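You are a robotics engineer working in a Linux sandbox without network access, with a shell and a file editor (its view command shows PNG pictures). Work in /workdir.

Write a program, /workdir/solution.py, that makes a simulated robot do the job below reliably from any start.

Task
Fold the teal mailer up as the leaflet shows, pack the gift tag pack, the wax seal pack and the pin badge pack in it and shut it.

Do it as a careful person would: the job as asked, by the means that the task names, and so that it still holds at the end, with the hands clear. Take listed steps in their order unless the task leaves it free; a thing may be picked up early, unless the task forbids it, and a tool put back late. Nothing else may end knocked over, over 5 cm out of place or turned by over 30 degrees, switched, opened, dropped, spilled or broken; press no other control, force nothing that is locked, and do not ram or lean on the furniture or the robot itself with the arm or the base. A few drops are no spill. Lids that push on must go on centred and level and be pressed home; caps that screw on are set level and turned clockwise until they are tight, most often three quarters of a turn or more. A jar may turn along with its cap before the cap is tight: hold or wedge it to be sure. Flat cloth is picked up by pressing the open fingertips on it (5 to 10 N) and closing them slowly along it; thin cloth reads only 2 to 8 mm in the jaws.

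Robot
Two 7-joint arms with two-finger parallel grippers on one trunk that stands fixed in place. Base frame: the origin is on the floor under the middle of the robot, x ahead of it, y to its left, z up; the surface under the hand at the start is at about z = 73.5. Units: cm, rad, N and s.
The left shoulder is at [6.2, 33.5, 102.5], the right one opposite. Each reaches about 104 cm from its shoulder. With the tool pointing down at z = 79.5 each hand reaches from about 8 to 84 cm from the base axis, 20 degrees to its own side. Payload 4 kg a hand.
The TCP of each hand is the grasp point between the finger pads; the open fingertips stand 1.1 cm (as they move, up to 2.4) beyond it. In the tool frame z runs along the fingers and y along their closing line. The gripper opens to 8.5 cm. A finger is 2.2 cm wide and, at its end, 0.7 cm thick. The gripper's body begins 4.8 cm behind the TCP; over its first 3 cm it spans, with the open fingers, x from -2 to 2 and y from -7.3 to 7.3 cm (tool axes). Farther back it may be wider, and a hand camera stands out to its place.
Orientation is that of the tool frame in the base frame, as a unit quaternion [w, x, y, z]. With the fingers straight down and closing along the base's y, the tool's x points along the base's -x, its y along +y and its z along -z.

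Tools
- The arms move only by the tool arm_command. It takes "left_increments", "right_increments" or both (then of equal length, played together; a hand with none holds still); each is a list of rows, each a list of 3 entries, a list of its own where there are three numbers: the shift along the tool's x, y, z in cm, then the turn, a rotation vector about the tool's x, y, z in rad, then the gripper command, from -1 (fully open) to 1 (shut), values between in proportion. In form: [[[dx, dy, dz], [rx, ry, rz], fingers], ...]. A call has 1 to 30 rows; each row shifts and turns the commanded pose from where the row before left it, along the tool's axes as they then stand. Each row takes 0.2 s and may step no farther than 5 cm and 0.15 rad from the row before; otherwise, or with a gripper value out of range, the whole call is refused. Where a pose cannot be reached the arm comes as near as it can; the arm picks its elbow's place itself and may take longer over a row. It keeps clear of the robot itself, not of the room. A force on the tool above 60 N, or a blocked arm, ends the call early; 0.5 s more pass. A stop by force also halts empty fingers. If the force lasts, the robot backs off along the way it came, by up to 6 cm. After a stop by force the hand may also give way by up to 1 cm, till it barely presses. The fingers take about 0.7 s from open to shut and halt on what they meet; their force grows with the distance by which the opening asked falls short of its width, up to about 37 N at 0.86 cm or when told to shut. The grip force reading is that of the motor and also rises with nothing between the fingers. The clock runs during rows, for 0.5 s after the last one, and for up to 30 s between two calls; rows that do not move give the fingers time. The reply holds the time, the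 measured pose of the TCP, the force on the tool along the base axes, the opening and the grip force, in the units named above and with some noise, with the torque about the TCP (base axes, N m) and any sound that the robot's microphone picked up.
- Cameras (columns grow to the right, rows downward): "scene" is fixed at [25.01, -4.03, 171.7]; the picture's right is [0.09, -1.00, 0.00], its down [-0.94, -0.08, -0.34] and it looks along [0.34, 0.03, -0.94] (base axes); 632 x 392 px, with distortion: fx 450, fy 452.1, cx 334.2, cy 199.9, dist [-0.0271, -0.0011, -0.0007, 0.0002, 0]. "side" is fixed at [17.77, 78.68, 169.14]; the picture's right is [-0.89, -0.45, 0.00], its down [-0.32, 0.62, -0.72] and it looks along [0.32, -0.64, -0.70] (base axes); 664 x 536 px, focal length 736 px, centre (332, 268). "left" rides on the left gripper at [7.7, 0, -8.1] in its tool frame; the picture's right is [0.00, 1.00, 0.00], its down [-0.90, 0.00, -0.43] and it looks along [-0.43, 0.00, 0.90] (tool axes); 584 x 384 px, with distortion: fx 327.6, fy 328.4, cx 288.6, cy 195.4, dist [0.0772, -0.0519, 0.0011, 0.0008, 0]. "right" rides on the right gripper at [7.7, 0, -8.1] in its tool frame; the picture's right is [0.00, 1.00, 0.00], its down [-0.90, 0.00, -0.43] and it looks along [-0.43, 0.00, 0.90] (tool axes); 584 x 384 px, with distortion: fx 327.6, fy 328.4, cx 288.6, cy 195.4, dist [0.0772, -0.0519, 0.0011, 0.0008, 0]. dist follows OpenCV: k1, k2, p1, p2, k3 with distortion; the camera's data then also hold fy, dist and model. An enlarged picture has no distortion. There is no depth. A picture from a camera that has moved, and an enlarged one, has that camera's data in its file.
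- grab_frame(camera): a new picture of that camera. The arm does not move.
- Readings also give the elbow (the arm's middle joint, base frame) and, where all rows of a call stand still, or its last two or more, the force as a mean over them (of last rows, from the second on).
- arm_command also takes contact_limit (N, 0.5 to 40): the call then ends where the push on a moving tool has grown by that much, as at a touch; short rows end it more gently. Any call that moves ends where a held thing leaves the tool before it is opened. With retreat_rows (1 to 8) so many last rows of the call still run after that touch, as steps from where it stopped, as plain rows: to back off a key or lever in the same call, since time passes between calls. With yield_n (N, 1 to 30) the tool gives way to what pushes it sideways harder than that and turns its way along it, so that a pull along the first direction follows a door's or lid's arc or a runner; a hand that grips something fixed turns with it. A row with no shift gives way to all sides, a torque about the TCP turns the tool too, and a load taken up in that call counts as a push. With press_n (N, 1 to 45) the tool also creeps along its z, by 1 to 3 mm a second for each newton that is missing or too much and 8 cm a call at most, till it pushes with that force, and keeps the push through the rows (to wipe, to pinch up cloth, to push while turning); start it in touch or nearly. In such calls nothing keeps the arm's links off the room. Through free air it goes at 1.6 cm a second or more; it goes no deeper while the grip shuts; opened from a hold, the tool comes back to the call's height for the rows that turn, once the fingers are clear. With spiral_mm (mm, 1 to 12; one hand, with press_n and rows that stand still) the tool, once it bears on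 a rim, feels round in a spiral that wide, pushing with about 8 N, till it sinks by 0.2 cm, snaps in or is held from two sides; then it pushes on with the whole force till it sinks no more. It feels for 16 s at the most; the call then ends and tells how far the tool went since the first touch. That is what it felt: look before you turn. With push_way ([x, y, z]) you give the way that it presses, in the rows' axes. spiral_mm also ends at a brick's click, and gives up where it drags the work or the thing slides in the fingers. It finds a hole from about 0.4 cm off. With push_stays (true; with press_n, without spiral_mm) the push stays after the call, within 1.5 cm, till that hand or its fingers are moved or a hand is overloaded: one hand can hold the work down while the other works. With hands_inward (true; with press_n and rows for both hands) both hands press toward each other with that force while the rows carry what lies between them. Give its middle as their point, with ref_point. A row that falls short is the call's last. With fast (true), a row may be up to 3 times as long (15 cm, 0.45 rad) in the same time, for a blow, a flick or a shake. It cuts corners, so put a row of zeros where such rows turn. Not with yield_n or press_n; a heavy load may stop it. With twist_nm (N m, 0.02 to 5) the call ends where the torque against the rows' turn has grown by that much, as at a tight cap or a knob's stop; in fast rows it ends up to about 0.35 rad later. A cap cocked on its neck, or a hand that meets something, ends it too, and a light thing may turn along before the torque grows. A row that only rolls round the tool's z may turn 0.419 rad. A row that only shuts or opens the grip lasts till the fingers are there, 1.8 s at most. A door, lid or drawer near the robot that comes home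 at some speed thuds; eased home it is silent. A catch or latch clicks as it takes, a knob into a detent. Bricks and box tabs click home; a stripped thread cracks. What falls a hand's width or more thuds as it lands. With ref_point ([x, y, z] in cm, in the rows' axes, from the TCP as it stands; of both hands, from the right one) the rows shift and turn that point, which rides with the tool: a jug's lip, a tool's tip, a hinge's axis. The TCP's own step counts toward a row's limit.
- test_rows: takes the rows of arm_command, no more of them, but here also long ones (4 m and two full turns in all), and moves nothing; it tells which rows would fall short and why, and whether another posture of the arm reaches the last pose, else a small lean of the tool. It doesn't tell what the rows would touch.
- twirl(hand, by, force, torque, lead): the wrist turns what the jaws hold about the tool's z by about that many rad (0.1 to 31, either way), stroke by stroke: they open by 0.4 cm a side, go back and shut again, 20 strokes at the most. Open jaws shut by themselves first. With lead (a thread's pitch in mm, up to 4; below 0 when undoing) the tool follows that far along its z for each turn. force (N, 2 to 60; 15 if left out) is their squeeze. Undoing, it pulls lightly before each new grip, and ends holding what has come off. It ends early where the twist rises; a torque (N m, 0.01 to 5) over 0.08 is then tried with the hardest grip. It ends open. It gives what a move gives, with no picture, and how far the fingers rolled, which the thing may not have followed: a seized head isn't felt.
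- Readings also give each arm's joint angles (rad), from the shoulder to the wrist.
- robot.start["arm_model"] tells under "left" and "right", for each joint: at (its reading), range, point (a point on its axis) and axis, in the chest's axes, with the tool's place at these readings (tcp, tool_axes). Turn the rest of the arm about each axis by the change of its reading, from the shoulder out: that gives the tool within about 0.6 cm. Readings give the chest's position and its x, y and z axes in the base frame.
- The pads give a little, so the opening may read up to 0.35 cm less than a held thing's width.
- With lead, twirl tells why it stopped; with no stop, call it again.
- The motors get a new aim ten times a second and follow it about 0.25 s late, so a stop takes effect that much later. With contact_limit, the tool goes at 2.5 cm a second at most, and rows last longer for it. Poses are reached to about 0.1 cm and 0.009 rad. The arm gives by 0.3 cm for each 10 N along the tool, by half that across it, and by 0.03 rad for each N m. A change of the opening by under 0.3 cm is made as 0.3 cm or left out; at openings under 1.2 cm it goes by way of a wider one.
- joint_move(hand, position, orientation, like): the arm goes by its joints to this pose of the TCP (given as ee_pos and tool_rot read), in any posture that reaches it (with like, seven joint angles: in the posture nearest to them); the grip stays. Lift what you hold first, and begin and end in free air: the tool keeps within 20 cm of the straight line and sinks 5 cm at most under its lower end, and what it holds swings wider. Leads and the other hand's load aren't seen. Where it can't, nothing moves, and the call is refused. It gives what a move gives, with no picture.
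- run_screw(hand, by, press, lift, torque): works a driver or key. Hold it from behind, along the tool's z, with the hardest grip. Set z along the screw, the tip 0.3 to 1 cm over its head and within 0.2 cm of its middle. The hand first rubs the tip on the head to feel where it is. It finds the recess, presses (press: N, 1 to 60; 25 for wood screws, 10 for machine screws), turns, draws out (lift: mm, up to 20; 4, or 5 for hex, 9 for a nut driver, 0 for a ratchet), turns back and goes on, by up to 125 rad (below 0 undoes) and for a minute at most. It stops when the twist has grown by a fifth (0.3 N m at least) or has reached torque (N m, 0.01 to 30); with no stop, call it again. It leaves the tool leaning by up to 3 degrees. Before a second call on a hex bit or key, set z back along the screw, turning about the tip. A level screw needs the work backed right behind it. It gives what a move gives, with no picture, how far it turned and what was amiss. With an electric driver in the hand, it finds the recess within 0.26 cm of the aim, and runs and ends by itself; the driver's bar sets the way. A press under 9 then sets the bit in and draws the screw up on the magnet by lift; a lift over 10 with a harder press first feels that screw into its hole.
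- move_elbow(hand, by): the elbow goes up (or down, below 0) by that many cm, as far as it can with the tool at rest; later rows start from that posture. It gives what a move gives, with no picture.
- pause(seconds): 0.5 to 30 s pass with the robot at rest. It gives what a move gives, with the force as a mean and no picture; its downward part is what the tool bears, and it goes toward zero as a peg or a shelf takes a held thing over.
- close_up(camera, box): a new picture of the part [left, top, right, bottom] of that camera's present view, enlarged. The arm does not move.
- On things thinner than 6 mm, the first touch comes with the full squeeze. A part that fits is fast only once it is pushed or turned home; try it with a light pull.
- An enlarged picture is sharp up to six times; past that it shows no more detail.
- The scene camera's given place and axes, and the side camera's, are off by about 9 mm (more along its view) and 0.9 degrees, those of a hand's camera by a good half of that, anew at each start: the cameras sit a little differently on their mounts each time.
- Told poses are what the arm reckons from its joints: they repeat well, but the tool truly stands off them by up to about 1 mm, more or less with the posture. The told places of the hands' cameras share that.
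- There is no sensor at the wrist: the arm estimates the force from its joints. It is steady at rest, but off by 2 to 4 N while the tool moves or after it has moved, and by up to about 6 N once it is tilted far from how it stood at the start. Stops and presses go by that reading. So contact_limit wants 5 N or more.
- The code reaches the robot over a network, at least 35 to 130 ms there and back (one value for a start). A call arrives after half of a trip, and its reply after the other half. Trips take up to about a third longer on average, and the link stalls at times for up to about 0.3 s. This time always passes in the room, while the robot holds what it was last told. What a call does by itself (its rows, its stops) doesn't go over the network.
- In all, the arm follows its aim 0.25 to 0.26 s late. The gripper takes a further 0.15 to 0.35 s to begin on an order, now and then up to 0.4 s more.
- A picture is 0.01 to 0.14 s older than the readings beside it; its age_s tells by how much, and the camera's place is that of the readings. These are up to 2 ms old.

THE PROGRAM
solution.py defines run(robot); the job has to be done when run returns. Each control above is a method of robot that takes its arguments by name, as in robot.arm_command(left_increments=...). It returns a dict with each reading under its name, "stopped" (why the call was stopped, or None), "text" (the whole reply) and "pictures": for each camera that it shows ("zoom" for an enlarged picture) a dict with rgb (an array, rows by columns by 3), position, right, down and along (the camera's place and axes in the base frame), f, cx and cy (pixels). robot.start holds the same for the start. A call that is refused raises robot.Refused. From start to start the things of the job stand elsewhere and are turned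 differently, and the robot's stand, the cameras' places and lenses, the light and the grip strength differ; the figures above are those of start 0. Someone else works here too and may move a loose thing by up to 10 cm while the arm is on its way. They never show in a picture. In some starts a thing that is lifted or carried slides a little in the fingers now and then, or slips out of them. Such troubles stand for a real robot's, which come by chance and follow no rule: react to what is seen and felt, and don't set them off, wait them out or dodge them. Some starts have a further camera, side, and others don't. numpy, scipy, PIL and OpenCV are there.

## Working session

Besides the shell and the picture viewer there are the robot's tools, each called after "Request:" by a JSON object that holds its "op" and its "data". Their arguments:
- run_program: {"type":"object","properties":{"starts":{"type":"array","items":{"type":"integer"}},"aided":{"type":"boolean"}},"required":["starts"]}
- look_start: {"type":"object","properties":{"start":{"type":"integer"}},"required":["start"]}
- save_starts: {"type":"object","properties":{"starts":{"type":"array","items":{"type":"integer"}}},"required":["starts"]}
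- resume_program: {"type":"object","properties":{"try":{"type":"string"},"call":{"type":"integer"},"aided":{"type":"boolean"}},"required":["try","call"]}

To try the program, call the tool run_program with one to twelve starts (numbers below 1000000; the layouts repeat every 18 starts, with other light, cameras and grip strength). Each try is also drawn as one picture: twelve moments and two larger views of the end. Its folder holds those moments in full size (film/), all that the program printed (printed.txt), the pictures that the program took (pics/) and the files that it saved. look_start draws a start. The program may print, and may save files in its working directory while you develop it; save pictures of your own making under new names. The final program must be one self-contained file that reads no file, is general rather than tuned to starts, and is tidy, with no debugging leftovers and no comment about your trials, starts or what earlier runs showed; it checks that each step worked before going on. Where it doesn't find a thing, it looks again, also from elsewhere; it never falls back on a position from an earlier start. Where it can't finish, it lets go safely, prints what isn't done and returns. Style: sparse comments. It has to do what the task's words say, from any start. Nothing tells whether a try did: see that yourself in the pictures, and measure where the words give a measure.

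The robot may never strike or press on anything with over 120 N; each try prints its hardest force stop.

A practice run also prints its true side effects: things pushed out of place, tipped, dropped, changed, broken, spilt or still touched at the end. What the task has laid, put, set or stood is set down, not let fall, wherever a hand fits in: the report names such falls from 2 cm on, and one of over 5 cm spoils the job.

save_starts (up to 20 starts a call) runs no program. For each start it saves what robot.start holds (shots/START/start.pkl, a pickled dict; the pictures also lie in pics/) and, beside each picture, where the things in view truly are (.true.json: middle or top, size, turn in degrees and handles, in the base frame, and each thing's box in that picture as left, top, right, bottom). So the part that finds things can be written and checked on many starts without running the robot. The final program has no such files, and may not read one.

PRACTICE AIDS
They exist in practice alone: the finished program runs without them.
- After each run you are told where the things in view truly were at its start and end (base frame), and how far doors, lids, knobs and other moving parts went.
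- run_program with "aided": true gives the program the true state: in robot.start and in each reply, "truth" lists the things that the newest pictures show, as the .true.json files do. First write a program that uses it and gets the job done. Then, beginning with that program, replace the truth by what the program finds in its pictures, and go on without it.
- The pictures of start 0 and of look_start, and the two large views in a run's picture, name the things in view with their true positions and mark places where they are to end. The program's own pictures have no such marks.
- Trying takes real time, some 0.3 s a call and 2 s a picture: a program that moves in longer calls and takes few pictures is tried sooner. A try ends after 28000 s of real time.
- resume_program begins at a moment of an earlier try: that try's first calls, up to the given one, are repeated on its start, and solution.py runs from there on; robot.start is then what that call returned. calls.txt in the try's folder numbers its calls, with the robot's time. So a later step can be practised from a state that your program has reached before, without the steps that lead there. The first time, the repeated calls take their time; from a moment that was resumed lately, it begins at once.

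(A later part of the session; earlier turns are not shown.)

Request:
{"op": "run_program", "data": {"starts": [0], "aided": true}}

```text
start 0: the program ran to its end; ended at 10 s after 8 calls; force stops 0; side effects: none; picture: runs/002_start0/film.png
truly, at the start (base frame, cm): teal mailer middle [56.6, -6.4, 73.6], turned -92.0 degrees; gift tag pack middle [48.7, 21.3, 74.3], turned 104.0 degrees; teal mailer inside top [57.0, -6.5, 73.8], turned -92.0 degrees; wax seal pack middle [52.8, -34.2, 74.3], turned -104.0 degrees; pin badge pack middle [69.5, -28.7, 74.3], turned -68.0 degrees; teal mailer left outer wall middle [57.0, 6.1, 73.6], turned to -0.0 degrees (shut 90.0, open 0.0); teal mailer left wall top middle [57.2, 9.5, 73.6], turned to 0.0 degrees (shut 90.0, open 0.0); teal mailer right inner wall middle [55.9, -25.8, 73.6], turned to 0.0 degrees (shut 90.0, open 0.0); teal mailer left front ear middle [48.1, 5.5, 73.6], turned to -0.0 degrees (shut 90.0, open 0.0); teal mailer right front ear middle [47.3, -17.7, 73.6], turned to -0.0 degrees (shut 90.0, open 0.0); teal mailer left inner wall middle [57.3, 13.0, 73.6], turned to 0.0 degrees (shut 90.0, open 0.0); teal mailer right wall top middle [56.1, -22.4, 73.6], turned to 0.0 degrees (shut 90.0, open 0.0); folded white t-shirt middle [57.1, -50.9, 78.7], turned -90.0 degrees; teal mailer left back ear middle [65.9, 4.9, 73.6], turned to 0.0 degrees (shut 90.0, open 0.0); teal mailer right outer wall middle [56.2, -18.9, 73.6], turned to -0.0 degrees (shut 90.0, open 0.0); teal mailer front wall middle [47.6, -6.1, 73.6], turned to 0.0 degrees (shut 90.0, open 0.0)
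truly, at the end (base frame, cm): teal mailer middle [56.6, -6.4, 73.6], turned -92.0 degrees; gift tag pack middle [48.7, 21.3, 74.3], turned 104.0 degrees; teal mailer inside top [57.0, -6.5, 73.8], turned -92.0 degrees; wax seal pack middle [52.8, -34.2, 74.3], turned -104.0 degrees; pin badge pack middle [69.5, -28.7, 74.3], turned -68.0 degrees; teal mailer back wall middle [65.7, -6.8, 73.6], turned to -0.0 degrees (shut 90.0, open 0.0); teal mailer lid middle [74.6, -7.1, 73.6], turned to -0.0 degrees (shut 90.0, open 0.0); teal mailer left back ear middle [65.9, 4.9, 73.6], turned to 0.0 degrees (shut 90.0, open 0.0); teal mailer left lid wing middle [75.0, 3.5, 73.6], turned to 0.0 degrees (shut 90.0, open 0.0); teal mailer right back ear middle [65.1, -18.4, 73.6], turned to 0.0 degrees (shut 90.0, open 0.0); teal mailer right lid wing middle [74.3, -17.6, 73.6], turned to 0.0 degrees (shut 90.0, open 0.0); teal mailer tuck flap middle [83.1, -7.3, 73.6], turned to -0.0 degrees (shut 90.0, open 0.0); teal mailer left outer wall middle [57.0, 6.1, 73.6], turned to -0.0 degrees (shut 90.0, open 0.0); teal mailer right outer wall middle [56.2, -18.9, 73.6], turned to -0.0 degrees (shut 90.0, open 0.0); teal mailer left wall top middle [57.2, 9.5, 73.6], turned to 0.0 degrees (shut 90.0, open 0.0); teal mailer front wall middle [47.6, -6.1, 73.6], turned to 0.0 degrees (shut 90.0, open 0.0)
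truly, parts that move: teal mailer left outer wall turns from 90 (shut) to 0 (open) degrees: -0 at the start, -0 to -0 on the way, -0 at the end; teal mailer left wall top turns from 90 (shut) to 0 (open) degrees: 0 at the start, 0 to 0 on the way, 0 at the end; teal mailer right inner wall turns from 90 (shut) to 0 (open) degrees: 0 at the start, 0 to 0 on the way, 0 at the end; teal mailer left front ear turns from 90 (shut) to 0 (open) degrees: -0 at the start, -0 to -0 on the way, -0 at the end; teal mailer right front ear turns from 90 (shut) to 0 (open) degrees: -0 at the start, -0 to -0 on the way, -0 at the end; teal mailer left inner wall turns from 90 (shut) to 0 (open) degrees: 0 at the start, 0 to 0 on the way, 0 at the end; teal mailer right wall top turns from 90 (shut) to 0 (open) degrees: 0 at the start, 0 to 0 on the way, 0 at the end; teal mailer left back ear turns from 90 (shut) to 0 (open) degrees: 0 at the start, 0 to 0 on the way, 0 at the end
t-shirt', 'centre': [57.7, -51.5, 76.6], 'size': [18.9, 22.9, 2.1], 'yaw': -89.0, 'tilt': 0, 'foot_top_z': [75.3, 77.8]}
{'name': 'folded white t-shirt', 'centre': [58.0, -51.0, 74.5], 'size': [18.9, 22.9, 2.1], 'yaw': -91.0, 'tilt': 0, 'foot_top_z': [73.3, 75.7]}
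{'name': 'teal mailer right back ear', 'centre': [65.1, -18.4, 73.6], 'handles': [[64.7, -20.4, 73.6]], 'moves': 'turns', 'axis': [-1.0, 0.03, 0.0], 'pivot': [65.4, -15.7, 73.6], 'now': 0.0, 'shut_open': [90.0, 0.0]}
{'name': 'teal mailer left inner wall', 'centre': [57.3, 13.0, 73.6], 'handles': [[57.4, 15.3, 73.6]], 'moves': 'turns', 'axis': [1.0, -0.03, 0.0], 'pivot': [57.2, 9.9, 73.6], 'now': 0.0, 'shut_open': [90.0, 0.0]}
{'name': 'teal mailer front wall', 'centre': [47.6, -6.1, 73.6], 'moves': 'turns', 'axis': [0.03, 1.0, 0.0], 'pivot': [50.7, -6.2, 73.6], 'now': 0.0, 'shut_open': [90.0, 0.0]}
{'name': 'teal mailer left wall top', 'centre': [57.2, 9.5, 73.6], 'moves': 'turns', 'axis': [1.0, -0.03, 0.0], 'pivot': [57.2, 9.2, 73.6], 'now': 0.0, 'shut_open': [90.0, 0.0]}
t: 8.4
left_ee_pos: [45.01, 35.0, 104.98]
left_tool_rot: [-0.001, 0.001, 1.0, 0.001]
left_force: [1.3, -0.6, -1.4]
left_torque: [0.0, 0.18, 0.25]
left_width: 8.53
left_gripper_force: 0.1
left_joint angles: [-0.894, 0.853, -1.791, 1.587, 0.84, 1.728, 2.309]
left_elbow: [24.62, 58.2, 130.59]
right_ee_pos: [67.98, -6.01, 99.95]
right_tool_rot: [0.246, 0.0, 0.969, 0.001]
right_force: [-0.2, -0.5, -1.2]
right_torque: [0.22, 0.14, -0.06]
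right_width: 8.53
right_gripper_force: 0.0
right_joint angles: [0.213, 0.693, -0.585, 1.244, 0.791, 0.984, 2.18]
right_elbow: [32.1, -27.99, 135.1]
chest position: [-0.0, 0.0, 102.5]
chest axes: [[1.0, 0.0, 0.0], [0.0, 1.0, 0.0], [0.0, 0.0, 1.0]]
t: 9.5
left_ee_pos: [45.01, 34.99, 104.98]
left_tool_rot: [-0.001, 0.001, 1.0, 0.001]
left_force: [1.3, -0.6, -1.4]
left_torque: [-0.01, 0.18, 0.25]
left_width: 8.53
left_gripper_force: 0.0
left_joint angles: [-0.894, 0.853, -1.791, 1.587, 0.84, 1.728, 2.309]
left_elbow: [24.62, 58.2, 130.59]
right_ee_pos: [67.5, -5.96, 100.91]
right_tool_rot: [0.247, 0.001, 0.969, 0.001]
right_force: [0.0, -1.0, -0.8]
right_torque: [0.0, 0.16, -0.14]
right_width: 8.53
right_gripper_force: 0.0
right_joint angles: [0.213, 0.675, -0.592, 1.246, 0.782, 0.998, 2.183]
right_elbow: [31.61, -28.1, 135.51]
right joints allow a turn about the tool's z of: [6.283, -1.047]
chest position: [-0.0, 0.0, 102.5]
chest axes: [[1.0, 0.0, 0.0], [0.0, 1.0, 0.0], [0.0, 0.0, 1.0]] dict_keys([])
```

```bash
cd /workdir && ls -R runs/002_start0 | head -60; cat runs/002_start0/calls.txt; head -c 3000 runs/002_start0/printed.txt | tail -c 800; grep -E "lid|tuck|back wall|^\[|position'" runs/002_start0/printed.txt
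```

```text
runs/002_start0:
blank_scene.png
calls.txt
film
film.png
leaf_hand.png
leaf_hand2.png
leaf_scene.png
leaf_side.png
pics
printed.txt
solution.py

runs/002_start0/film:
00_0s.png
01_0s.png
02_0s.png
03_8s.png
04_8s.png
05_8s.png
06_8s.png
07_8s.png
08_8s.png
09_10s.png
10_10s.png
11_10s.png

runs/002_start0/pics:
000_left.json
000_left.png
000_right.json
000_right.png
000_scene.json
000_scene.png
000_side.json
000_side.png
001_zoom.json
001_zoom.png
003_zoom.json
003_zoom.png
004_zoom.json
004_zoom.png
007_right.json
007_right.png
008_zoom.json
008_zoom.png
1 0.1 s close_up
2 4.5 s joint_move
3 4.6 s close_up
4 4.8 s close_up
5 8.4 s joint_move
6 8.4 s grab_frame
7 8.6 s close_up
8 9.5 s arm_command
iler left back ear', 'centre': [65.9, 4.9, 73.6], 'handles': [[65.6, 6.9, 73.6]], 'moves': 'turns', 'axis': [1.0, -0.03, 0.0], 'pivot': [66.0, 2.2, 73.6], 'now': 0.0, 'shut_open': [90.0, 0.0]}
{'name': 'teal mailer right outer wall', 'centre': [56.2, -18.9, 73.6], 'moves': 'turns', 'axis': [-1.0, 0.03, 0.0], 'pivot': [56.3, -15.8, 73.6], 'now': -0.0, 'shut_open': [90.0, 0.0]}
{'name': 'teal mailer front wall', 'centre': [47.6, -6.1, 73.6], 'moves': 'turns', 'axis': [0.03, 1.0, 0.0], 'pivot': [50.7, -6.2, 73.6], 'now': 0.0, 'shut_open': [90.0, 0.0]}
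['Refused', '_answer', '_n', 'start']
2.06 times; it has an f, cx and cy of its own
t: 4.5
left_ee_pos: [45.02, 35.01, 104.97]
left_tool_rot: [-0.001, 0.001, 1.0, 0.0]
left_force: [1.3, -0.9, -1.5]
left_torque: [0.18, 0.09, 0.01]
left_width: 8.5['Refused', '_answer', '_n', 'start']
{'position': array([ 25.01,  -4.03, 171.7 ]), 'right': array([ 0.0855, -0.9963,  0.    ]), 'down': array([-0.9367, -0.0804, -0.3408]), 'along': array([ 0.3396,  0.0291, -0.9401]), 'f': 899.5, 'cx': 274.1, 'cy': 199.2, 'age_s': 0.107}
```

View /workdir/runs/002_start0/leaf_hand.png

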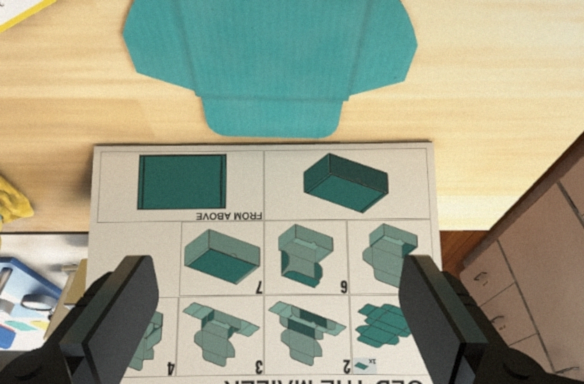

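View /workdir/runs/002_start0/leaf_side.png

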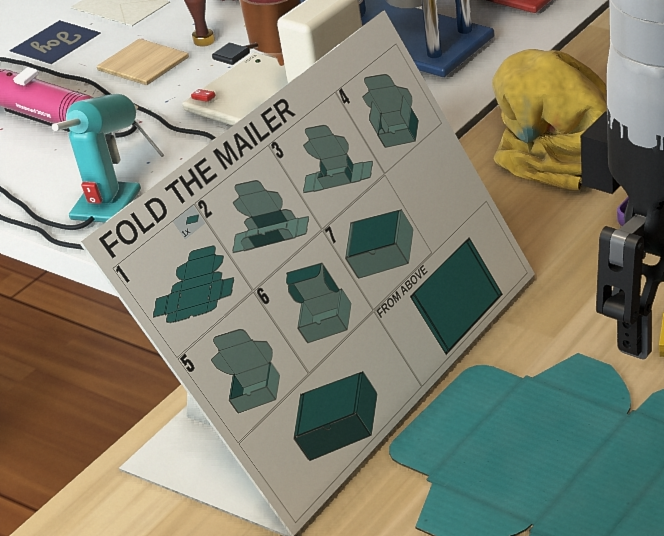

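View /workdir/runs/002_start0/blank_scene.png

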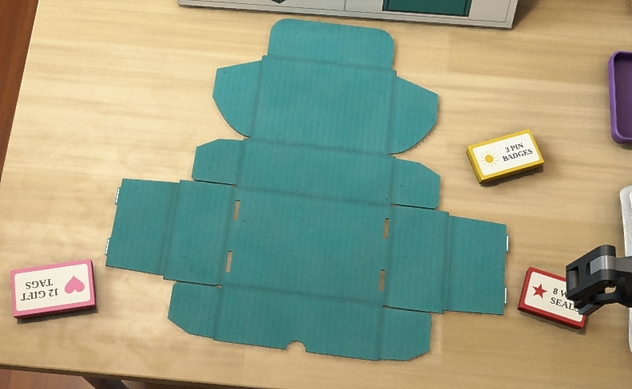

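View /workdir/runs/002_start0/film.png

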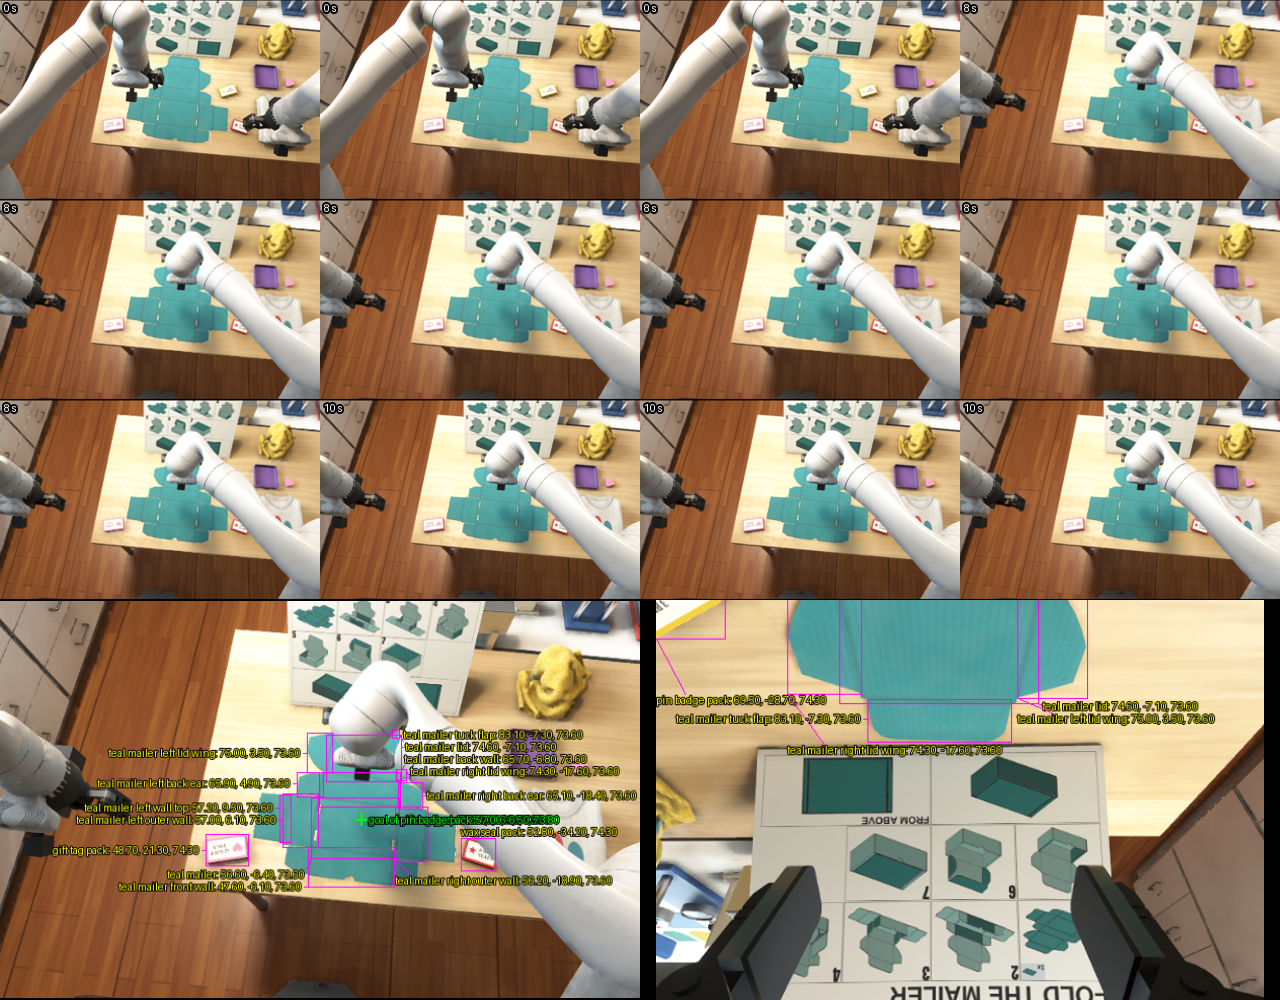

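```bash
cd /workdir && cat > solution.py <<'E'
import numpy as np, json, pickle
from PIL import Image
from scipy.spatial.transform import Rotation as R
def Q(r):
    q=r.as_quat(); return [q[3],q[0],q[1],q[2]]
D=R.from_quat([0,1,0,0])
def run(robot):
    th={}
    def keep(r):
        for t in r.get('truth',[]): th[t['name']]=t
    def save(r,n):
        keep(r)
        p=list(r['pictures'].values())[0]
        Image.fromarray(p['rgb']).save(n+'.png')
        pickle.dump(p,open(n+'.pkl','wb'))
    r=robot.joint_move(hand='left',position=[45,35,105],orientation=[0,0,1,0])
    r=robot.joint_move(hand='right',position=[66,-6,105],orientation=Q(R.from_euler('y',-0.95)*D))
    save(robot.grab_frame(camera='right'),'l0')
    for i,b in enumerate([[150,60,300,160],[290,60,440,160],[150,140,300,240],[290,140,440,240],[150,220,300,320],[290,220,440,320]]):
        save(robot.close_up(camera='right',box=b),f'l{i+1}')
    r=robot.joint_move(hand='right',position=[62,-6,110],orientation=Q(R.from_euler('y',0.43)*D))
    save(robot.grab_frame(camera='right'),'b0')
    r=robot.joint_move(hand='right',position=[62,-20,90],orientation=Q(R.from_euler('y',0.43)*D))
    save(robot.grab_frame(camera='right'),'b1')
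    r=robot.joint_move(hand='right',position=[78,-12,90],orientation=Q(R.from_euler('y',0.3)*D))
    save(robot.grab_frame(camera='right'),'b2')
    r=robot.joint_move(hand='right',position=[50,-40,100],orientation=Q(D))
    save(robot.grab_frame(camera='scene'),'s')
    save(robot.grab_frame(camera='side'),'s2')
    for n,t in sorted(th.items()): print(t)
E
```

```text
(no output)
```

Request:
{"op": "run_program", "data": {"starts": [0], "aided": true}}

```text
start 0: the program crashed; ended at 9 s after 10 calls; force stops 0; side effects: none; picture: runs/003_start0/film.png
truly, at the start (base frame, cm): teal mailer middle [56.6, -6.4, 73.6], turned -92.0 degrees; gift tag pack middle [48.7, 21.3, 74.3], turned 104.0 degrees; teal mailer inside top [57.0, -6.5, 73.8], turned -92.0 degrees; wax seal pack middle [52.8, -34.2, 74.3], turned -104.0 degrees; pin badge pack middle [69.5, -28.7, 74.3], turned -68.0 degrees; teal mailer left outer wall middle [57.0, 6.1, 73.6], turned to -0.0 degrees (shut 90.0, open 0.0); teal mailer left wall top middle [57.2, 9.5, 73.6], turned to 0.0 degrees (shut 90.0, open 0.0); teal mailer right inner wall middle [55.9, -25.8, 73.6], turned to 0.0 degrees (shut 90.0, open 0.0); teal mailer left front ear middle [48.1, 5.5, 73.6], turned to -0.0 degrees (shut 90.0, open 0.0); teal mailer right front ear middle [47.3, -17.7, 73.6], turned to -0.0 degrees (shut 90.0, open 0.0); teal mailer left inner wall middle [57.3, 13.0, 73.6], turned to 0.0 degrees (shut 90.0, open 0.0); teal mailer right wall top middle [56.1, -22.4, 73.6], turned to 0.0 degrees (shut 90.0, open 0.0); folded white t-shirt middle [57.1, -50.9, 78.7], turned -90.0 degrees; teal mailer left back ear middle [65.9, 4.9, 73.6], turned to 0.0 degrees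 (shut 90.0, open 0.0); teal mailer right outer wall middle [56.2, -18.9, 73.6], turned to -0.0 degrees (shut 90.0, open 0.0); teal mailer front wall middle [47.6, -6.1, 73.6], turned to 0.0 degrees (shut 90.0, open 0.0)
truly, at the end (base frame, cm): teal mailer middle [56.6, -6.4, 73.6], turned -92.0 degrees; gift tag pack middle [48.7, 21.3, 74.3], turned 104.0 degrees; teal mailer inside top [57.0, -6.5, 73.8], turned -92.0 degrees; wax seal pack middle [52.8, -34.2, 74.3], turned -104.0 degrees; pin badge pack middle [69.5, -28.7, 74.3], turned -68.0 degrees; teal mailer back wall middle [65.7, -6.8, 73.6], turned to -0.0 degrees (shut 90.0, open 0.0); teal mailer lid middle [74.6, -7.1, 73.6], turned to -0.0 degrees (shut 90.0, open 0.0); teal mailer left back ear middle [65.9, 4.9, 73.6], turned to 0.0 degrees (shut 90.0, open 0.0); teal mailer right back ear middle [65.1, -18.4, 73.6], turned to 0.0 degrees (shut 90.0, open 0.0); teal mailer left lid wing middle [75.0, 3.5, 73.6], turned to 0.0 degrees (shut 90.0, open 0.0); teal mailer right lid wing middle [74.3, -17.6, 73.6], turned to 0.0 degrees (shut 90.0, open 0.0); teal mailer left outer wall middle [57.0, 6.1, 73.6], turned to -0.0 degrees (shut 90.0, open 0.0); teal mailer right outer wall middle [56.2, -18.9, 73.6], turned to -0.0 degrees (shut 90.0, open 0.0); teal mailer tuck flap middle [83.1, -7.3, 73.6], turned to -0.0 degrees (shut 90.0, open 0.0); teal mailer left wall top middle [57.2, 9.5, 73.6], turned to 0.0 degrees (shut 90.0, open 0.0); teal mailer front wall middle [47.6, -6.1, 73.6], turned to 0.0 degrees (shut 90.0, open 0.0)
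truly, parts that move: teal mailer left outer wall turns from 90 (shut) to 0 (open) degrees: -0 at the start, -0 to -0 on the way, -0 at the end; teal mailer left wall top turns from 90 (shut) to 0 (open) degrees: 0 at the start, 0 to 0 on the way, 0 at the end; teal mailer right inner wall turns from 90 (shut) to 0 (open) degrees: 0 at the start, 0 to 0 on the way, 0 at the end; teal mailer left front ear turns from 90 (shut) to 0 (open) degrees: -0 at the start, -0 to -0 on the way, -0 at the end; teal mailer right front ear turns from 90 (shut) to 0 (open) degrees: -0 at the start, -0 to -0 on the way, -0 at the end; teal mailer left inner wall turns from 90 (shut) to 0 (open) degrees: 0 at the start, 0 to 0 on the way, 0 at the end; teal mailer right wall top turns from 90 (shut) to 0 (open) degrees: 0 at the start, 0 to 0 on the way, 0 at the end; teal mailer left back ear turns from 90 (shut) to 0 (open) degrees: 0 at the start, 0 to 0 on the way, 0 at the end
Traceback (most recent call last):
  File "solution.py", line 21, in run
    r=robot.joint_move(hand='right',position=[62,-6,110],orientation=Q(R.from_euler('y',0.43)*D))
Refused: it found no way there; nothing moved
```

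```bash
cd /workdir && cat > mont.py <<'E'
import sys
from PIL import Image, ImageDraw
# usage: mont.py out cols width files...
out,cols,w=sys.argv[1],int(sys.argv[2]),int(sys.argv[3])
fs=sys.argv[4:]
ims=[]
for f in fs:
    im=Image.open(f.rstrip('@')).convert('RGB')
    if f.endswith('@'): im=im.rotate(180)
    im=im.resize((w,int(im.height*w/im.width)),Image.LANCZOS)
    ImageDraw.Draw(im).text((3,3),f.split('/')[-1],fill=(255,255,0),stroke_width=1,stroke_fill=(0,0,0))
    ims.append(im)
h=max(i.height for i in ims)
W=Image.new('RGB',(w*cols,h*((len(ims)+cols-1)//cols)))
for i,im in enumerate(ims): W.paste(im,((i%cols)*w,(i//cols)*h))
W.save(out)
E
d=runs/003_start0; python3 mont.py v/a.png 2 584 $d/l6.png@ $d/l5.png@ $d/l4.png@ $d/l3.png@ $d/l0.png@ $d/l2.png@
```

```text
(no output)
```

View /workdir/v/a.png

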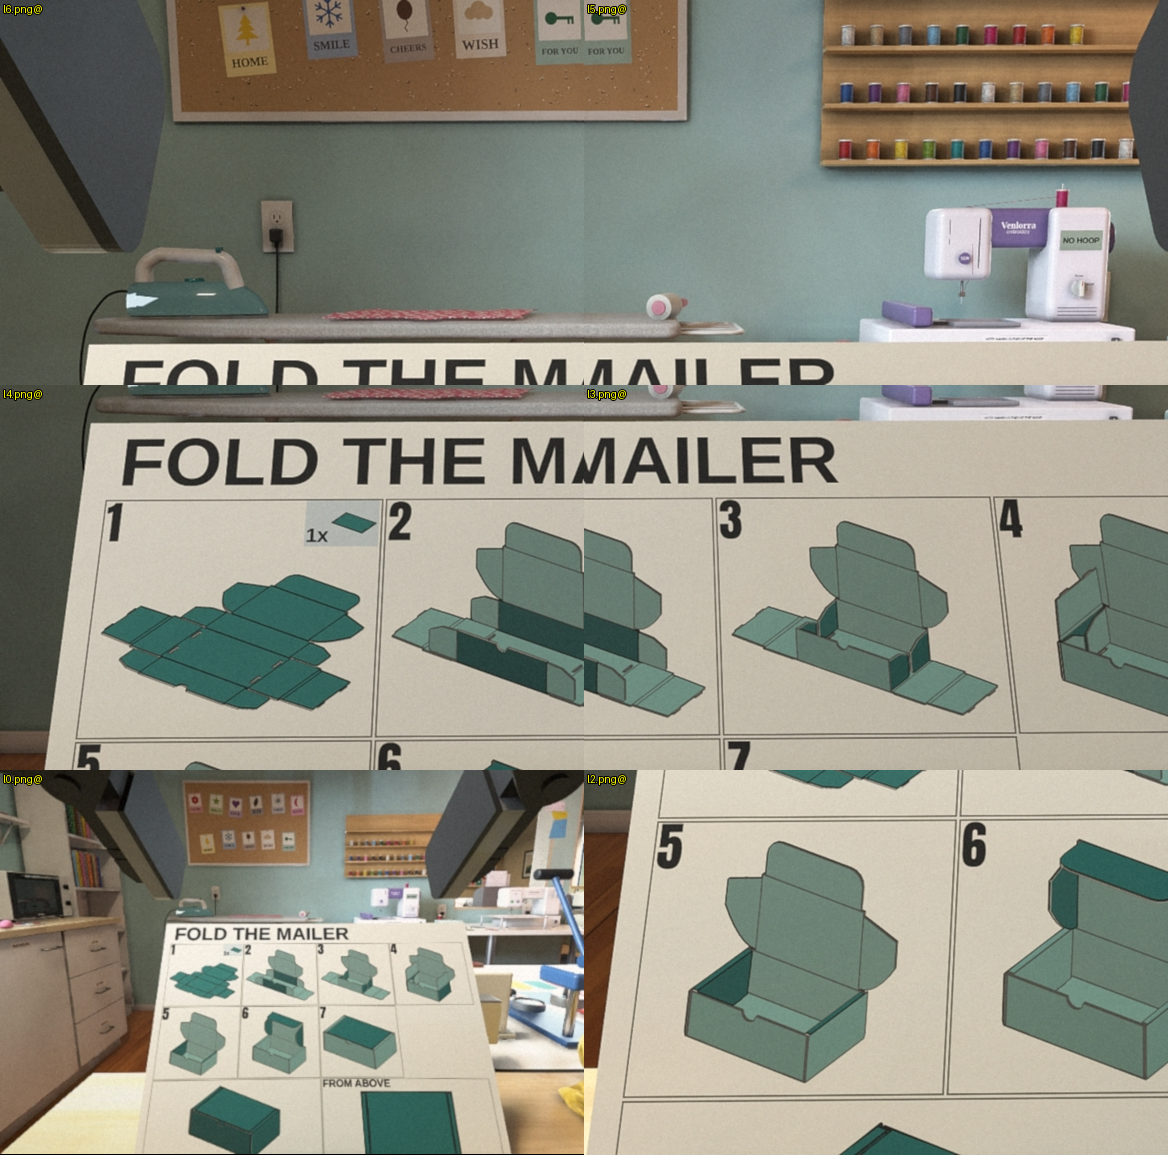

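```bash
cd /workdir && pip list 2>/dev/null | head -50; which gcc g++ cc clang; mkdir -p dev && cat > dev/lib0.py <<'E'
import numpy as np, pickle, time
from PIL import Image
from scipy.spatial.transform import Rotation as Rot
np.set_printoptions(precision=2, suppress=True, linewidth=160)
A=np.array
def rx(a): return Rot.from_euler('x',a,degrees=True).as_matrix()
def ry(a): return Rot.from_euler('y',a,degrees=True).as_matrix()
def rz(a): return Rot.from_euler('z',a,degrees=True).as_matrix()
DOWN=np.diag([-1.,1,-1])
def quat(M):
    q=Rot.from_matrix(M).as_quat(); return [float(q[3]),float(q[0]),float(q[1]),float(q[2])]
def mat(q): return Rot.from_quat([q[1],q[2],q[3],q[0]]).as_matrix()
HANDS=('left','right')
def gcmd(w): return float(np.clip(1-2*w/8.5,-1,1))
class Bot:
    def __init__(s,robot):
        s.r=robot; s.th={}; s.take(robot.start); s.sync()
        s.w={h:(0. if s.last[h+'_width']<0.6 else s.last[h+'_width']) for h in HANDS}
        s.n=0
    def take(s,r):
        s.last=r
        for t in r.get('truth',[]): s.th[t['name'].replace('teal mailer ','')]=t
        return r
    def meas(s,h): return A(s.last[h+'_ee_pos'],float),mat(s.last[h+'_tool_rot'])
    def sync(s,hs=HANDS):
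        if not hasattr(s,'cmd'): s.cmd={}
        for h in hs: s.cmd[h]=s.meas(h)
    def force(s,h): return A(s.last[h+'_force'],float)
    def jmove(s,h,p,M,**k):
        s.take(s.r.joint_move(hand=h,position=[float(x) for x in p],orientation=quat(M),**k)); s.cmd[h]=(A(p,float),M)
    def rows(s,h,poses):
        p0,M0=s.cmd[h]; out=[]
        for p,M,w in poses:
            out.append([(M0.T@(p-p0)).tolist(),Rot.from_matrix(M0.T@M).as_rotvec().tolist(),gcmd(w)])
            p0,M0=p,M
        return out
    def go(s,v=3.,om=0.14,**kw):
        """left=[(p,M,w),...], right=[...]: waypoints, reached together"""
        W={h:kw.pop(h) for h in HANDS if h in kw}
        n=max(len(x) for x in W.values())
        P={h:[] for h in W}; cur={h:(*s.cmd[h],s.w[h]) for h in W}
        for i in range(n):
            tg={}
            k=1
            for h in W:
                t=W[h][min(i,len(W[h])-1)]; t=tuple(t)+(None,)*(3-len(t))
                t=tuple(c if a is None else a for a,c in zip(t,cur[h])); t=(A(t[0],float),t[1],t[2]); tg[h]=t
                k=max(k,np.linalg.norm(t[0]-cur[h][0])/v,np.linalg.norm(Rot.from_matrix(cur[h][1].T@t[1]).as_rotvec())/om)
            k=int(np.ceil(k-1e-6))
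            for h in W:
                c,t=cur[h],tg[h]; rv=Rot.from_matrix(c[1].T@t[1]).as_rotvec()
                for j in range(1,k+1):
                    f=j/k; P[h].append((c[0]+f*(t[0]-c[0]),c[1]@Rot.from_rotvec(rv*f).as_matrix(),c[2]+f*(t[2]-c[2])))
                cur[h]=t
        N=len(next(iter(P.values())))
        for a in range(0,N,30):
            args={h+'_increments':s.rows(h,P[h][a:a+30]) for h in P}
            r=s.take(s.r.arm_command(**args,**kw))
            for h in P:
                l=P[h][a:a+30][-1]; s.cmd[h]=l[:2]; s.w[h]=l[2]
            if r['stopped']:
                print('STOP',r['stopped']); s.sync(list(P)); return r['stopped']
        if 'press_n' in kw or 'yield_n' in kw: s.sync(list(P))
    def st(s,tag='',hs=HANDS):
        o=f"{tag} t={s.last['t']}"
        for h in hs:
            p,M=s.meas(h); e=Rot.from_matrix(M@s.cmd[h][1].T).as_rotvec()
            o+=f" | {h[0]} p{p} err{p-s.cmd[h][0]} r{np.degrees(np.linalg.norm(e)):.1f} F{s.force(h)} w{s.last[h+'_width']}"
        print(o)
    def snap(s,cam,name=None,box=None):
        r=s.take(s.r.grab_frame(camera=cam) if box is None else s.r.close_up(camera=cam,box=box))
        p=list(r['pictures'].values())[0]
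        if name:
            Image.fromarray(p['rgb']).save(name+'.png'); pickle.dump(p,open(name+'.pkl','wb'))
        return p
    def ang(s,tag=''):
        now={t['name'].replace('teal mailer ',''):t for t in s.last.get('truth',[])}
        m=now.get('teal mailer')
        print(tag,'|',(m['centre'],m['yaw'],m['tilt']) if m else None,{''.join(w[0] for w in k.split())+('' if len(k.split())>1 else k[1:]):t['now'] for k,t in sorted(now.items()) if 'now' in t and abs(t['now'])>0.5})
E
cat > dev/e.py <<'E'
def run(robot):
    b=Bot(robot)
    b.jmove('left',[45,35,105],DOWN)
    b.snap('scene','s0')
    for n,t in sorted(b.th.items()): print(t)
    # view of the right gripper from the left camera
    b.go(right=[([55,-15,100],rz(-90)@DOWN,8.5)])
    b.st('a')
    b.go(left=[([55,8,106],rx(-75)@rz(-90)@DOWN,8.5)])
    b.st('b')
    b.snap('left','g0')
    b.go(right=[(None,None,0)]*6)
    b.snap('left','g1')
    b.go(right=[(None,None,4)]*6)
    b.snap('left','g2')
    b.st('c')
    b.go(right=[([55,-15,100],DOWN,0)])
    b.snap('left','g3')
    b.go(left=[([45,35,105],DOWN)])
    b.go(right=[([56.6,-6.4,78],DOWN,0)])
    b.st('d')
    b.go(right=[([56.6,-6.4,75],DOWN,0)],v=0.1,contact_limit=5)
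    b.st('touch'); print(b.last['text'],len(b.last.get('truth',[])))
    p=b.cmd['right'][0]
    b.go(right=[(p-[0,0,0.3],)],v=0.1)
    b.st('press')
    for i in range(3):
        b.go(right=[(None,)]*3); b.st('hold')
    b.go(right=[(p+[0,0,3],)]); b.st('up')
E
cat dev/lib0.py dev/e.py > solution.py
```

```text
which: no gcc in (/usr/local/sbin:/usr/local/bin:/usr/sbin:/usr/bin:/sbin:/bin)
which: no g++ in (/usr/local/sbin:/usr/local/bin:/usr/sbin:/usr/bin:/sbin:/bin)
which: no cc in (/usr/local/sbin:/usr/local/bin:/usr/sbin:/usr/bin:/sbin:/bin)
which: no clang in (/usr/local/sbin:/usr/local/bin:/usr/sbin:/usr/bin:/sbin:/bin)
```

Request:
{"op": "run_program", "data": {"starts": [0], "aided": true}}

```text
start 0: the program crashed; ended at 16 s after 9 calls; force stops 0; side effects: none; picture: runs/004_start0/film.png
truly, at the start (base frame, cm): teal mailer middle [56.6, -6.4, 73.6], turned -92.0 degrees; gift tag pack middle [48.7, 21.3, 74.3], turned 104.0 degrees; teal mailer inside top [57.0, -6.5, 73.8], turned -92.0 degrees; wax seal pack middle [52.8, -34.2, 74.3], turned -104.0 degrees; pin badge pack middle [69.5, -28.7, 74.3], turned -68.0 degrees; teal mailer left outer wall middle [57.0, 6.1, 73.6], turned to -0.0 degrees (shut 90.0, open 0.0); teal mailer left wall top middle [57.2, 9.5, 73.6], turned to 0.0 degrees (shut 90.0, open 0.0); teal mailer right inner wall middle [55.9, -25.8, 73.6], turned to 0.0 degrees (shut 90.0, open 0.0); teal mailer left front ear middle [48.1, 5.5, 73.6], turned to -0.0 degrees (shut 90.0, open 0.0); teal mailer right front ear middle [47.3, -17.7, 73.6], turned to -0.0 degrees (shut 90.0, open 0.0); teal mailer left inner wall middle [57.3, 13.0, 73.6], turned to 0.0 degrees (shut 90.0, open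 0.0); teal mailer right wall top middle [56.1, -22.4, 73.6], turned to 0.0 degrees (shut 90.0, open 0.0); folded white t-shirt middle [57.1, -50.9, 78.7], turned -90.0 degrees; teal mailer left back ear middle [65.9, 4.9, 73.6], turned to 0.0 degrees (shut 90.0, open 0.0); teal mailer right outer wall middle [56.2, -18.9, 73.6], turned to -0.0 degrees (shut 90.0, open 0.0); teal mailer front wall middle [47.6, -6.1, 73.6], turned to 0.0 degrees (shut 90.0, open 0.0)
truly, at the end (base frame, cm): teal mailer middle [56.6, -6.4, 73.6], turned -92.0 degrees; gift tag pack middle [48.7, 21.3, 74.3], turned 104.0 degrees; teal mailer inside top [57.0, -6.5, 73.8], turned -92.0 degrees; wax seal pack middle [52.8, -34.2, 74.3], turned -104.0 degrees; pin badge pack middle [69.5, -28.7, 74.3], turned -68.0 degrees; teal mailer right outer wall middle [56.2, -18.9, 73.6], turned to -0.0 degrees (shut 90.0, open 0.0); teal mailer right wall top middle [56.1, -22.4, 73.6], turned to 0.0 degrees (shut 90.0, open 0.0); teal mailer right front ear middle [47.3, -17.7, 73.6], turned to -0.0 degrees (shut 90.0, open 0.0); teal mailer right back ear middle [65.1, -18.4, 73.6], turned to 0.0 degrees (shut 90.0, open 0.0); teal mailer right inner wall middle [55.9, -25.8, 73.6], turned to 0.0 degrees (shut 90.0, open 0.0); teal mailer front wall middle [47.6, -6.1, 73.6], turned to 0.0 degrees (shut 90.0, open 0.0); teal mailer back wall middle [65.7, -6.8, 73.6], turned to -0.0 degrees (shut 90.0, open 0.0); teal mailer left inner wall middle [57.3, 13.0, 73.6], turned to 0.0 degrees (shut 90.0, open 0.0); teal mailer left wall top middle [57.2, 9.5, 73.6], turned to 0.0 degrees (shut 90.0, open 0.0); teal mailer right lid wing middle [74.3, -17.6, 73.6], turned to 0.0 degrees (shut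 90.0, open 0.0); teal mailer left outer wall middle [57.0, 6.1, 73.6], turned to -0.0 degrees (shut 90.0, open 0.0)
truly, parts that move: teal mailer left outer wall turns from 90 (shut) to 0 (open) degrees: -0 at the start, -0 to -0 on the way, -0 at the end; teal mailer left wall top turns from 90 (shut) to 0 (open) degrees: 0 at the start, 0 to 0 on the way, 0 at the end; teal mailer right inner wall turns from 90 (shut) to 0 (open) degrees: 0 at the start, 0 to 0 on the way, 0 at the end; teal mailer left front ear turns from 90 (shut) to 0 (open) degrees: -0 at the start, -0 to -0 on the way, -0 at the end; teal mailer right front ear turns from 90 (shut) to 0 (open) degrees: -0 at the start, -0 to -0 on the way, -0 at the end; teal mailer left inner wall turns from 90 (shut) to 0 (open) degrees: 0 at the start, 0 to 0 on the way, 0 at the end; teal mailer right wall top turns from 90 (shut) to 0 (open) degrees: 0 at the start, 0 to 0 on the way, 0 at the end; teal mailer left back ear turns from 90 (shut) to 0 (open) degrees: 0 at the start, 0 to 0 on the way, 0 at the end
 6.1, 73.6], 'moves': 'turns', 'axis': [1.0, -0.03, 0.0], 'pivot': [56.9, 2.9, 73.6], 'now': -0.0, 'shut_open': [90.0, 0.0]}
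{'name': 'teal mailer left wall top', 'centre': [57.2, 9.5, 73.6], 'moves': 'turns', 'axis': [1.0, -0.03, 0.0], 'pivot': [57.2, 9.2, 73.6], 'now': 0.0, 'shut_open': [90.0, 0.0]}
{'name': 'pin badge pack', 'centre': [69.5, -28.7, 74.3], 'size': [7.8, 4.4, 1.6], 'yaw': -68.0, 'tilt': 0, 'foot_top_z': [73.5, 75.1]}
{'name': 'teal mailer right back ear', 'centre': [65.1, -18.4, 73.6], 'handles': [[64.7, -20.4, 73.6]], 'moves': 'turns', 'axis': [-1.0, 0.03, 0.0], 'pivot': [65.4, -15.7, 73.6], 'now': 0.0, 'shut_open': [90.0, 0.0]}
{'name': 'teal mailer right front ear', 'centre': [47.3, -17.7, 73.6], 'handles': [[47.6, -19.8, 73.6]], 'moves': 'turns', 'axis': [-1.0, 0.03, 0.0], 'pivot': [47.2, -15.1, 73.6], 'now': -0.0, 'shut_open': [90.0, 0.0]}
{'name': 'teal mailer right inner wall', 'centre': [55.9, -25.8, 73.6], 'handles': [[55.9, -28.2, 73.6]], 'moves': 'turns', 'axis': [-1.0, 0.03, 0.0], 'pivot': [56.1, -22.7, 73.6], 'now': 0.0, 'shut_open': [90.0, 0.0]}
{'name': 'teal mailer right outer wall', 'centre': [56.2, -18.9, 73.6], 'moves': 'turns', 'axis': [-1.0, 0.03, 0.0], 'pivot': [56.3, -15.8, 73.6], 'now': -0.0, 'shut_open': [90.0, 0.0]}
{'name': 'teal mailer right wall top', 'centre': [56.1, -22.4, 73.6], 'moves': 'turns', 'axis': [-1.0, 0.03, 0.0], 'pivot': [56.1, -22.1, 73.6], 'now': 0.0, 'shut_open': [90.0, 0.0]}
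{'name': 'teal mailer', 'centre': [56.6, -6.4, 73.6], 'size': [18.6, 11.8, 0.3], 'yaw': -92.0, 'tilt': 0, 'foot_top_z': [73.5, 73.8]}
{'name': 'wax seal pack', 'centre': [52.8, -34.2, 74.3], 'size': [7.0, 4.8, 1.6], 'yaw': -104.0, 'tilt': 0, 'foot_top_z': [73.5, 75.1]}
a t=7.5 | l p[ 44.98  35.02 104.99] err[-0.02  0.02 -0.01] r0.3 F[ 1.5 -1.  -0.5] w8.53 | r p[ 54.99 -14.99  99.99] err[-0.01  0.01 -0.01] r0.2 F[-1.2  1.2  0.9] w8.53
b t=10.9 | l p[ 53.    13.27 105.77] err[-2.    5.27 -0.23] r22.0 F[ 1.5 -2.1 -1.7] w8.53 | r p[ 54.98 -15.02  99.97] err[-0.02 -0.02 -0.03] r0.3 F[-1.7  1.3 -0.4] w8.53
Traceback (most recent call last):
  File "solution.py", line 95, in run
    b.st('c')
    ~~~~^^^^^
  File "solution.py", line 65, in st
    o=f"{tag} t={s.last['t']}"
                 ~~~~~~^^^^^
KeyError: 't'
```

```bash
cd /workdir; d=$(ls -d runs/*/ | tail -1); grep -v "^left_\|^right_" $d/printed.txt | cut -c1-260; python3 mont.py v/a.png 2 584 $d/g?.png
```

```text
{'name': 'folded white t-shirt', 'centre': [58.0, -51.0, 74.5], 'size': [18.9, 22.9, 2.1], 'yaw': -91.0, 'tilt': 0, 'foot_top_z': [73.3, 75.7]}
{'name': 'teal mailer front wall', 'centre': [47.6, -6.1, 73.6], 'moves': 'turns', 'axis': [0.03, 1.0, 0.0], 'pivot': [50.7, -6.2, 73.6], 'now': 0.0, 'shut_open': [90.0, 0.0]}
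{'name': 'gift tag pack', 'centre': [48.7, 21.3, 74.3], 'size': [8.8, 5.2, 1.6], 'yaw': 104.0, 'tilt': 0, 'foot_top_z': [73.5, 75.1]}
{'name': 'teal mailer inside', 'top': [57.0, -6.5, 73.8], 'size': [14.2, 9.1], 'yaw': -92.0}
{'name': 'teal mailer left back ear', 'centre': [65.9, 4.9, 73.6], 'handles': [[65.6, 6.9, 73.6]], 'moves': 'turns', 'axis': [1.0, -0.03, 0.0], 'pivot': [66.0, 2.2, 73.6], 'now': 0.0, 'shut_open': [90.0, 0.0]}
{'name': 'teal mailer left front ear', 'centre': [48.1, 5.5, 73.6], 'handles': [[48.6, 7.5, 73.6]], 'moves': 'turns', 'axis': [1.0, -0.03, 0.0], 'pivot': [47.8, 2.9, 73.6], 'now': -0.0, 'shut_open': [90.0, 0.0]}
{'name': 'teal mailer left inner wall', 'centre': [57.3, 13.0, 73.6], 'handles': [[57.4, 15.3, 73.6]], 'moves': 'turns', 'axis': [1.0, -0.03, 0.0], 'pivot': [57.2, 9.9, 73.6], 'now': 0.0, 'shut_open': [90.0, 0.0]}
{'name': 'teal mailer left outer wall', 'centre': [57.0, 6.1, 73.6], 'moves': 'turns', 'axis': [1.0, -0.03, 0.0], 'pivot': [56.9, 2.9, 73.6], 'now': -0.0, 'shut_open': [90.0, 0.0]}
{'name': 'teal mailer left wall top', 'centre': [57.2, 9.5, 73.6], 'moves': 'turns', 'axis': [1.0, -0.03, 0.0], 'pivot': [57.2, 9.2, 73.6], 'now': 0.0, 'shut_open': [90.0, 0.0]}
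{'name': 'pin badge pack', 'centre': [69.5, -28.7, 74.3], 'size': [7.8, 4.4, 1.6], 'yaw': -68.0, 'tilt': 0, 'foot_top_z': [73.5, 75.1]}
{'name': 'teal mailer right back ear', 'centre': [65.1, -18.4, 73.6], 'handles': [[64.7, -20.4, 73.6]], 'moves': 'turns', 'axis': [-1.0, 0.03, 0.0], 'pivot': [65.4, -15.7, 73.6], 'now': 0.0, 'shut_open': [90.0, 0.0]}
{'name': 'teal mailer right front ear', 'centre': [47.3, -17.7, 73.6], 'handles': [[47.6, -19.8, 73.6]], 'moves': 'turns', 'axis': [-1.0, 0.03, 0.0], 'pivot': [47.2, -15.1, 73.6], 'now': -0.0, 'shut_open': [90.0, 0.0]}
{'name': 'teal mailer right inner wall', 'centre': [55.9, -25.8, 73.6], 'handles': [[55.9, -28.2, 73.6]], 'moves': 'turns', 'axis': [-1.0, 0.03, 0.0], 'pivot': [56.1, -22.7, 73.6], 'now': 0.0, 'shut_open': [90.0, 0.0]}
{'name': 'teal mailer right outer wall', 'centre': [56.2, -18.9, 73.6], 'moves': 'turns', 'axis': [-1.0, 0.03, 0.0], 'pivot': [56.3, -15.8, 73.6], 'now': -0.0, 'shut_open': [90.0, 0.0]}
{'name': 'teal mailer right wall top', 'centre': [56.1, -22.4, 73.6], 'moves': 'turns', 'axis': [-1.0, 0.03, 0.0], 'pivot': [56.1, -22.1, 73.6], 'now': 0.0, 'shut_open': [90.0, 0.0]}
{'name': 'teal mailer', 'centre': [56.6, -6.4, 73.6], 'size': [18.6, 11.8, 0.3], 'yaw': -92.0, 'tilt': 0, 'foot_top_z': [73.5, 73.8]}
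{'name': 'wax seal pack', 'centre': [52.8, -34.2, 74.3], 'size': [7.0, 4.8, 1.6], 'yaw': -104.0, 'tilt': 0, 'foot_top_z': [73.5, 75.1]}
a t=7.5 | l p[ 44.98  35.02 104.99] err[-0.02  0.02 -0.01] r0.3 F[ 1.5 -1.  -0.5] w8.53 | r p[ 54.99 -14.99  99.99] err[-0.01  0.01 -0.01] r0.2 F[-1.2  1.2  0.9] w8.53
b t=10.9 | l p[ 53.    13.27 105.77] err[-2.    5.27 -0.23] r22.0 F[ 1.5 -2.1 -1.7] w8.53 | r p[ 54.98 -15.02  99.97] err[-0.02 -0.02 -0.03] r0.3 F[-1.7  1.3 -0.4] w8.53
Traceback (most recent call last):
  File "solution.py", line 95, in run
    b.st('c')
    ~~~~^^^^^
  File "solution.py", line 65, in st
    o=f"{tag} t={s.last['t']}"
                 ~~~~~~^^^^^
KeyError: 't'
```

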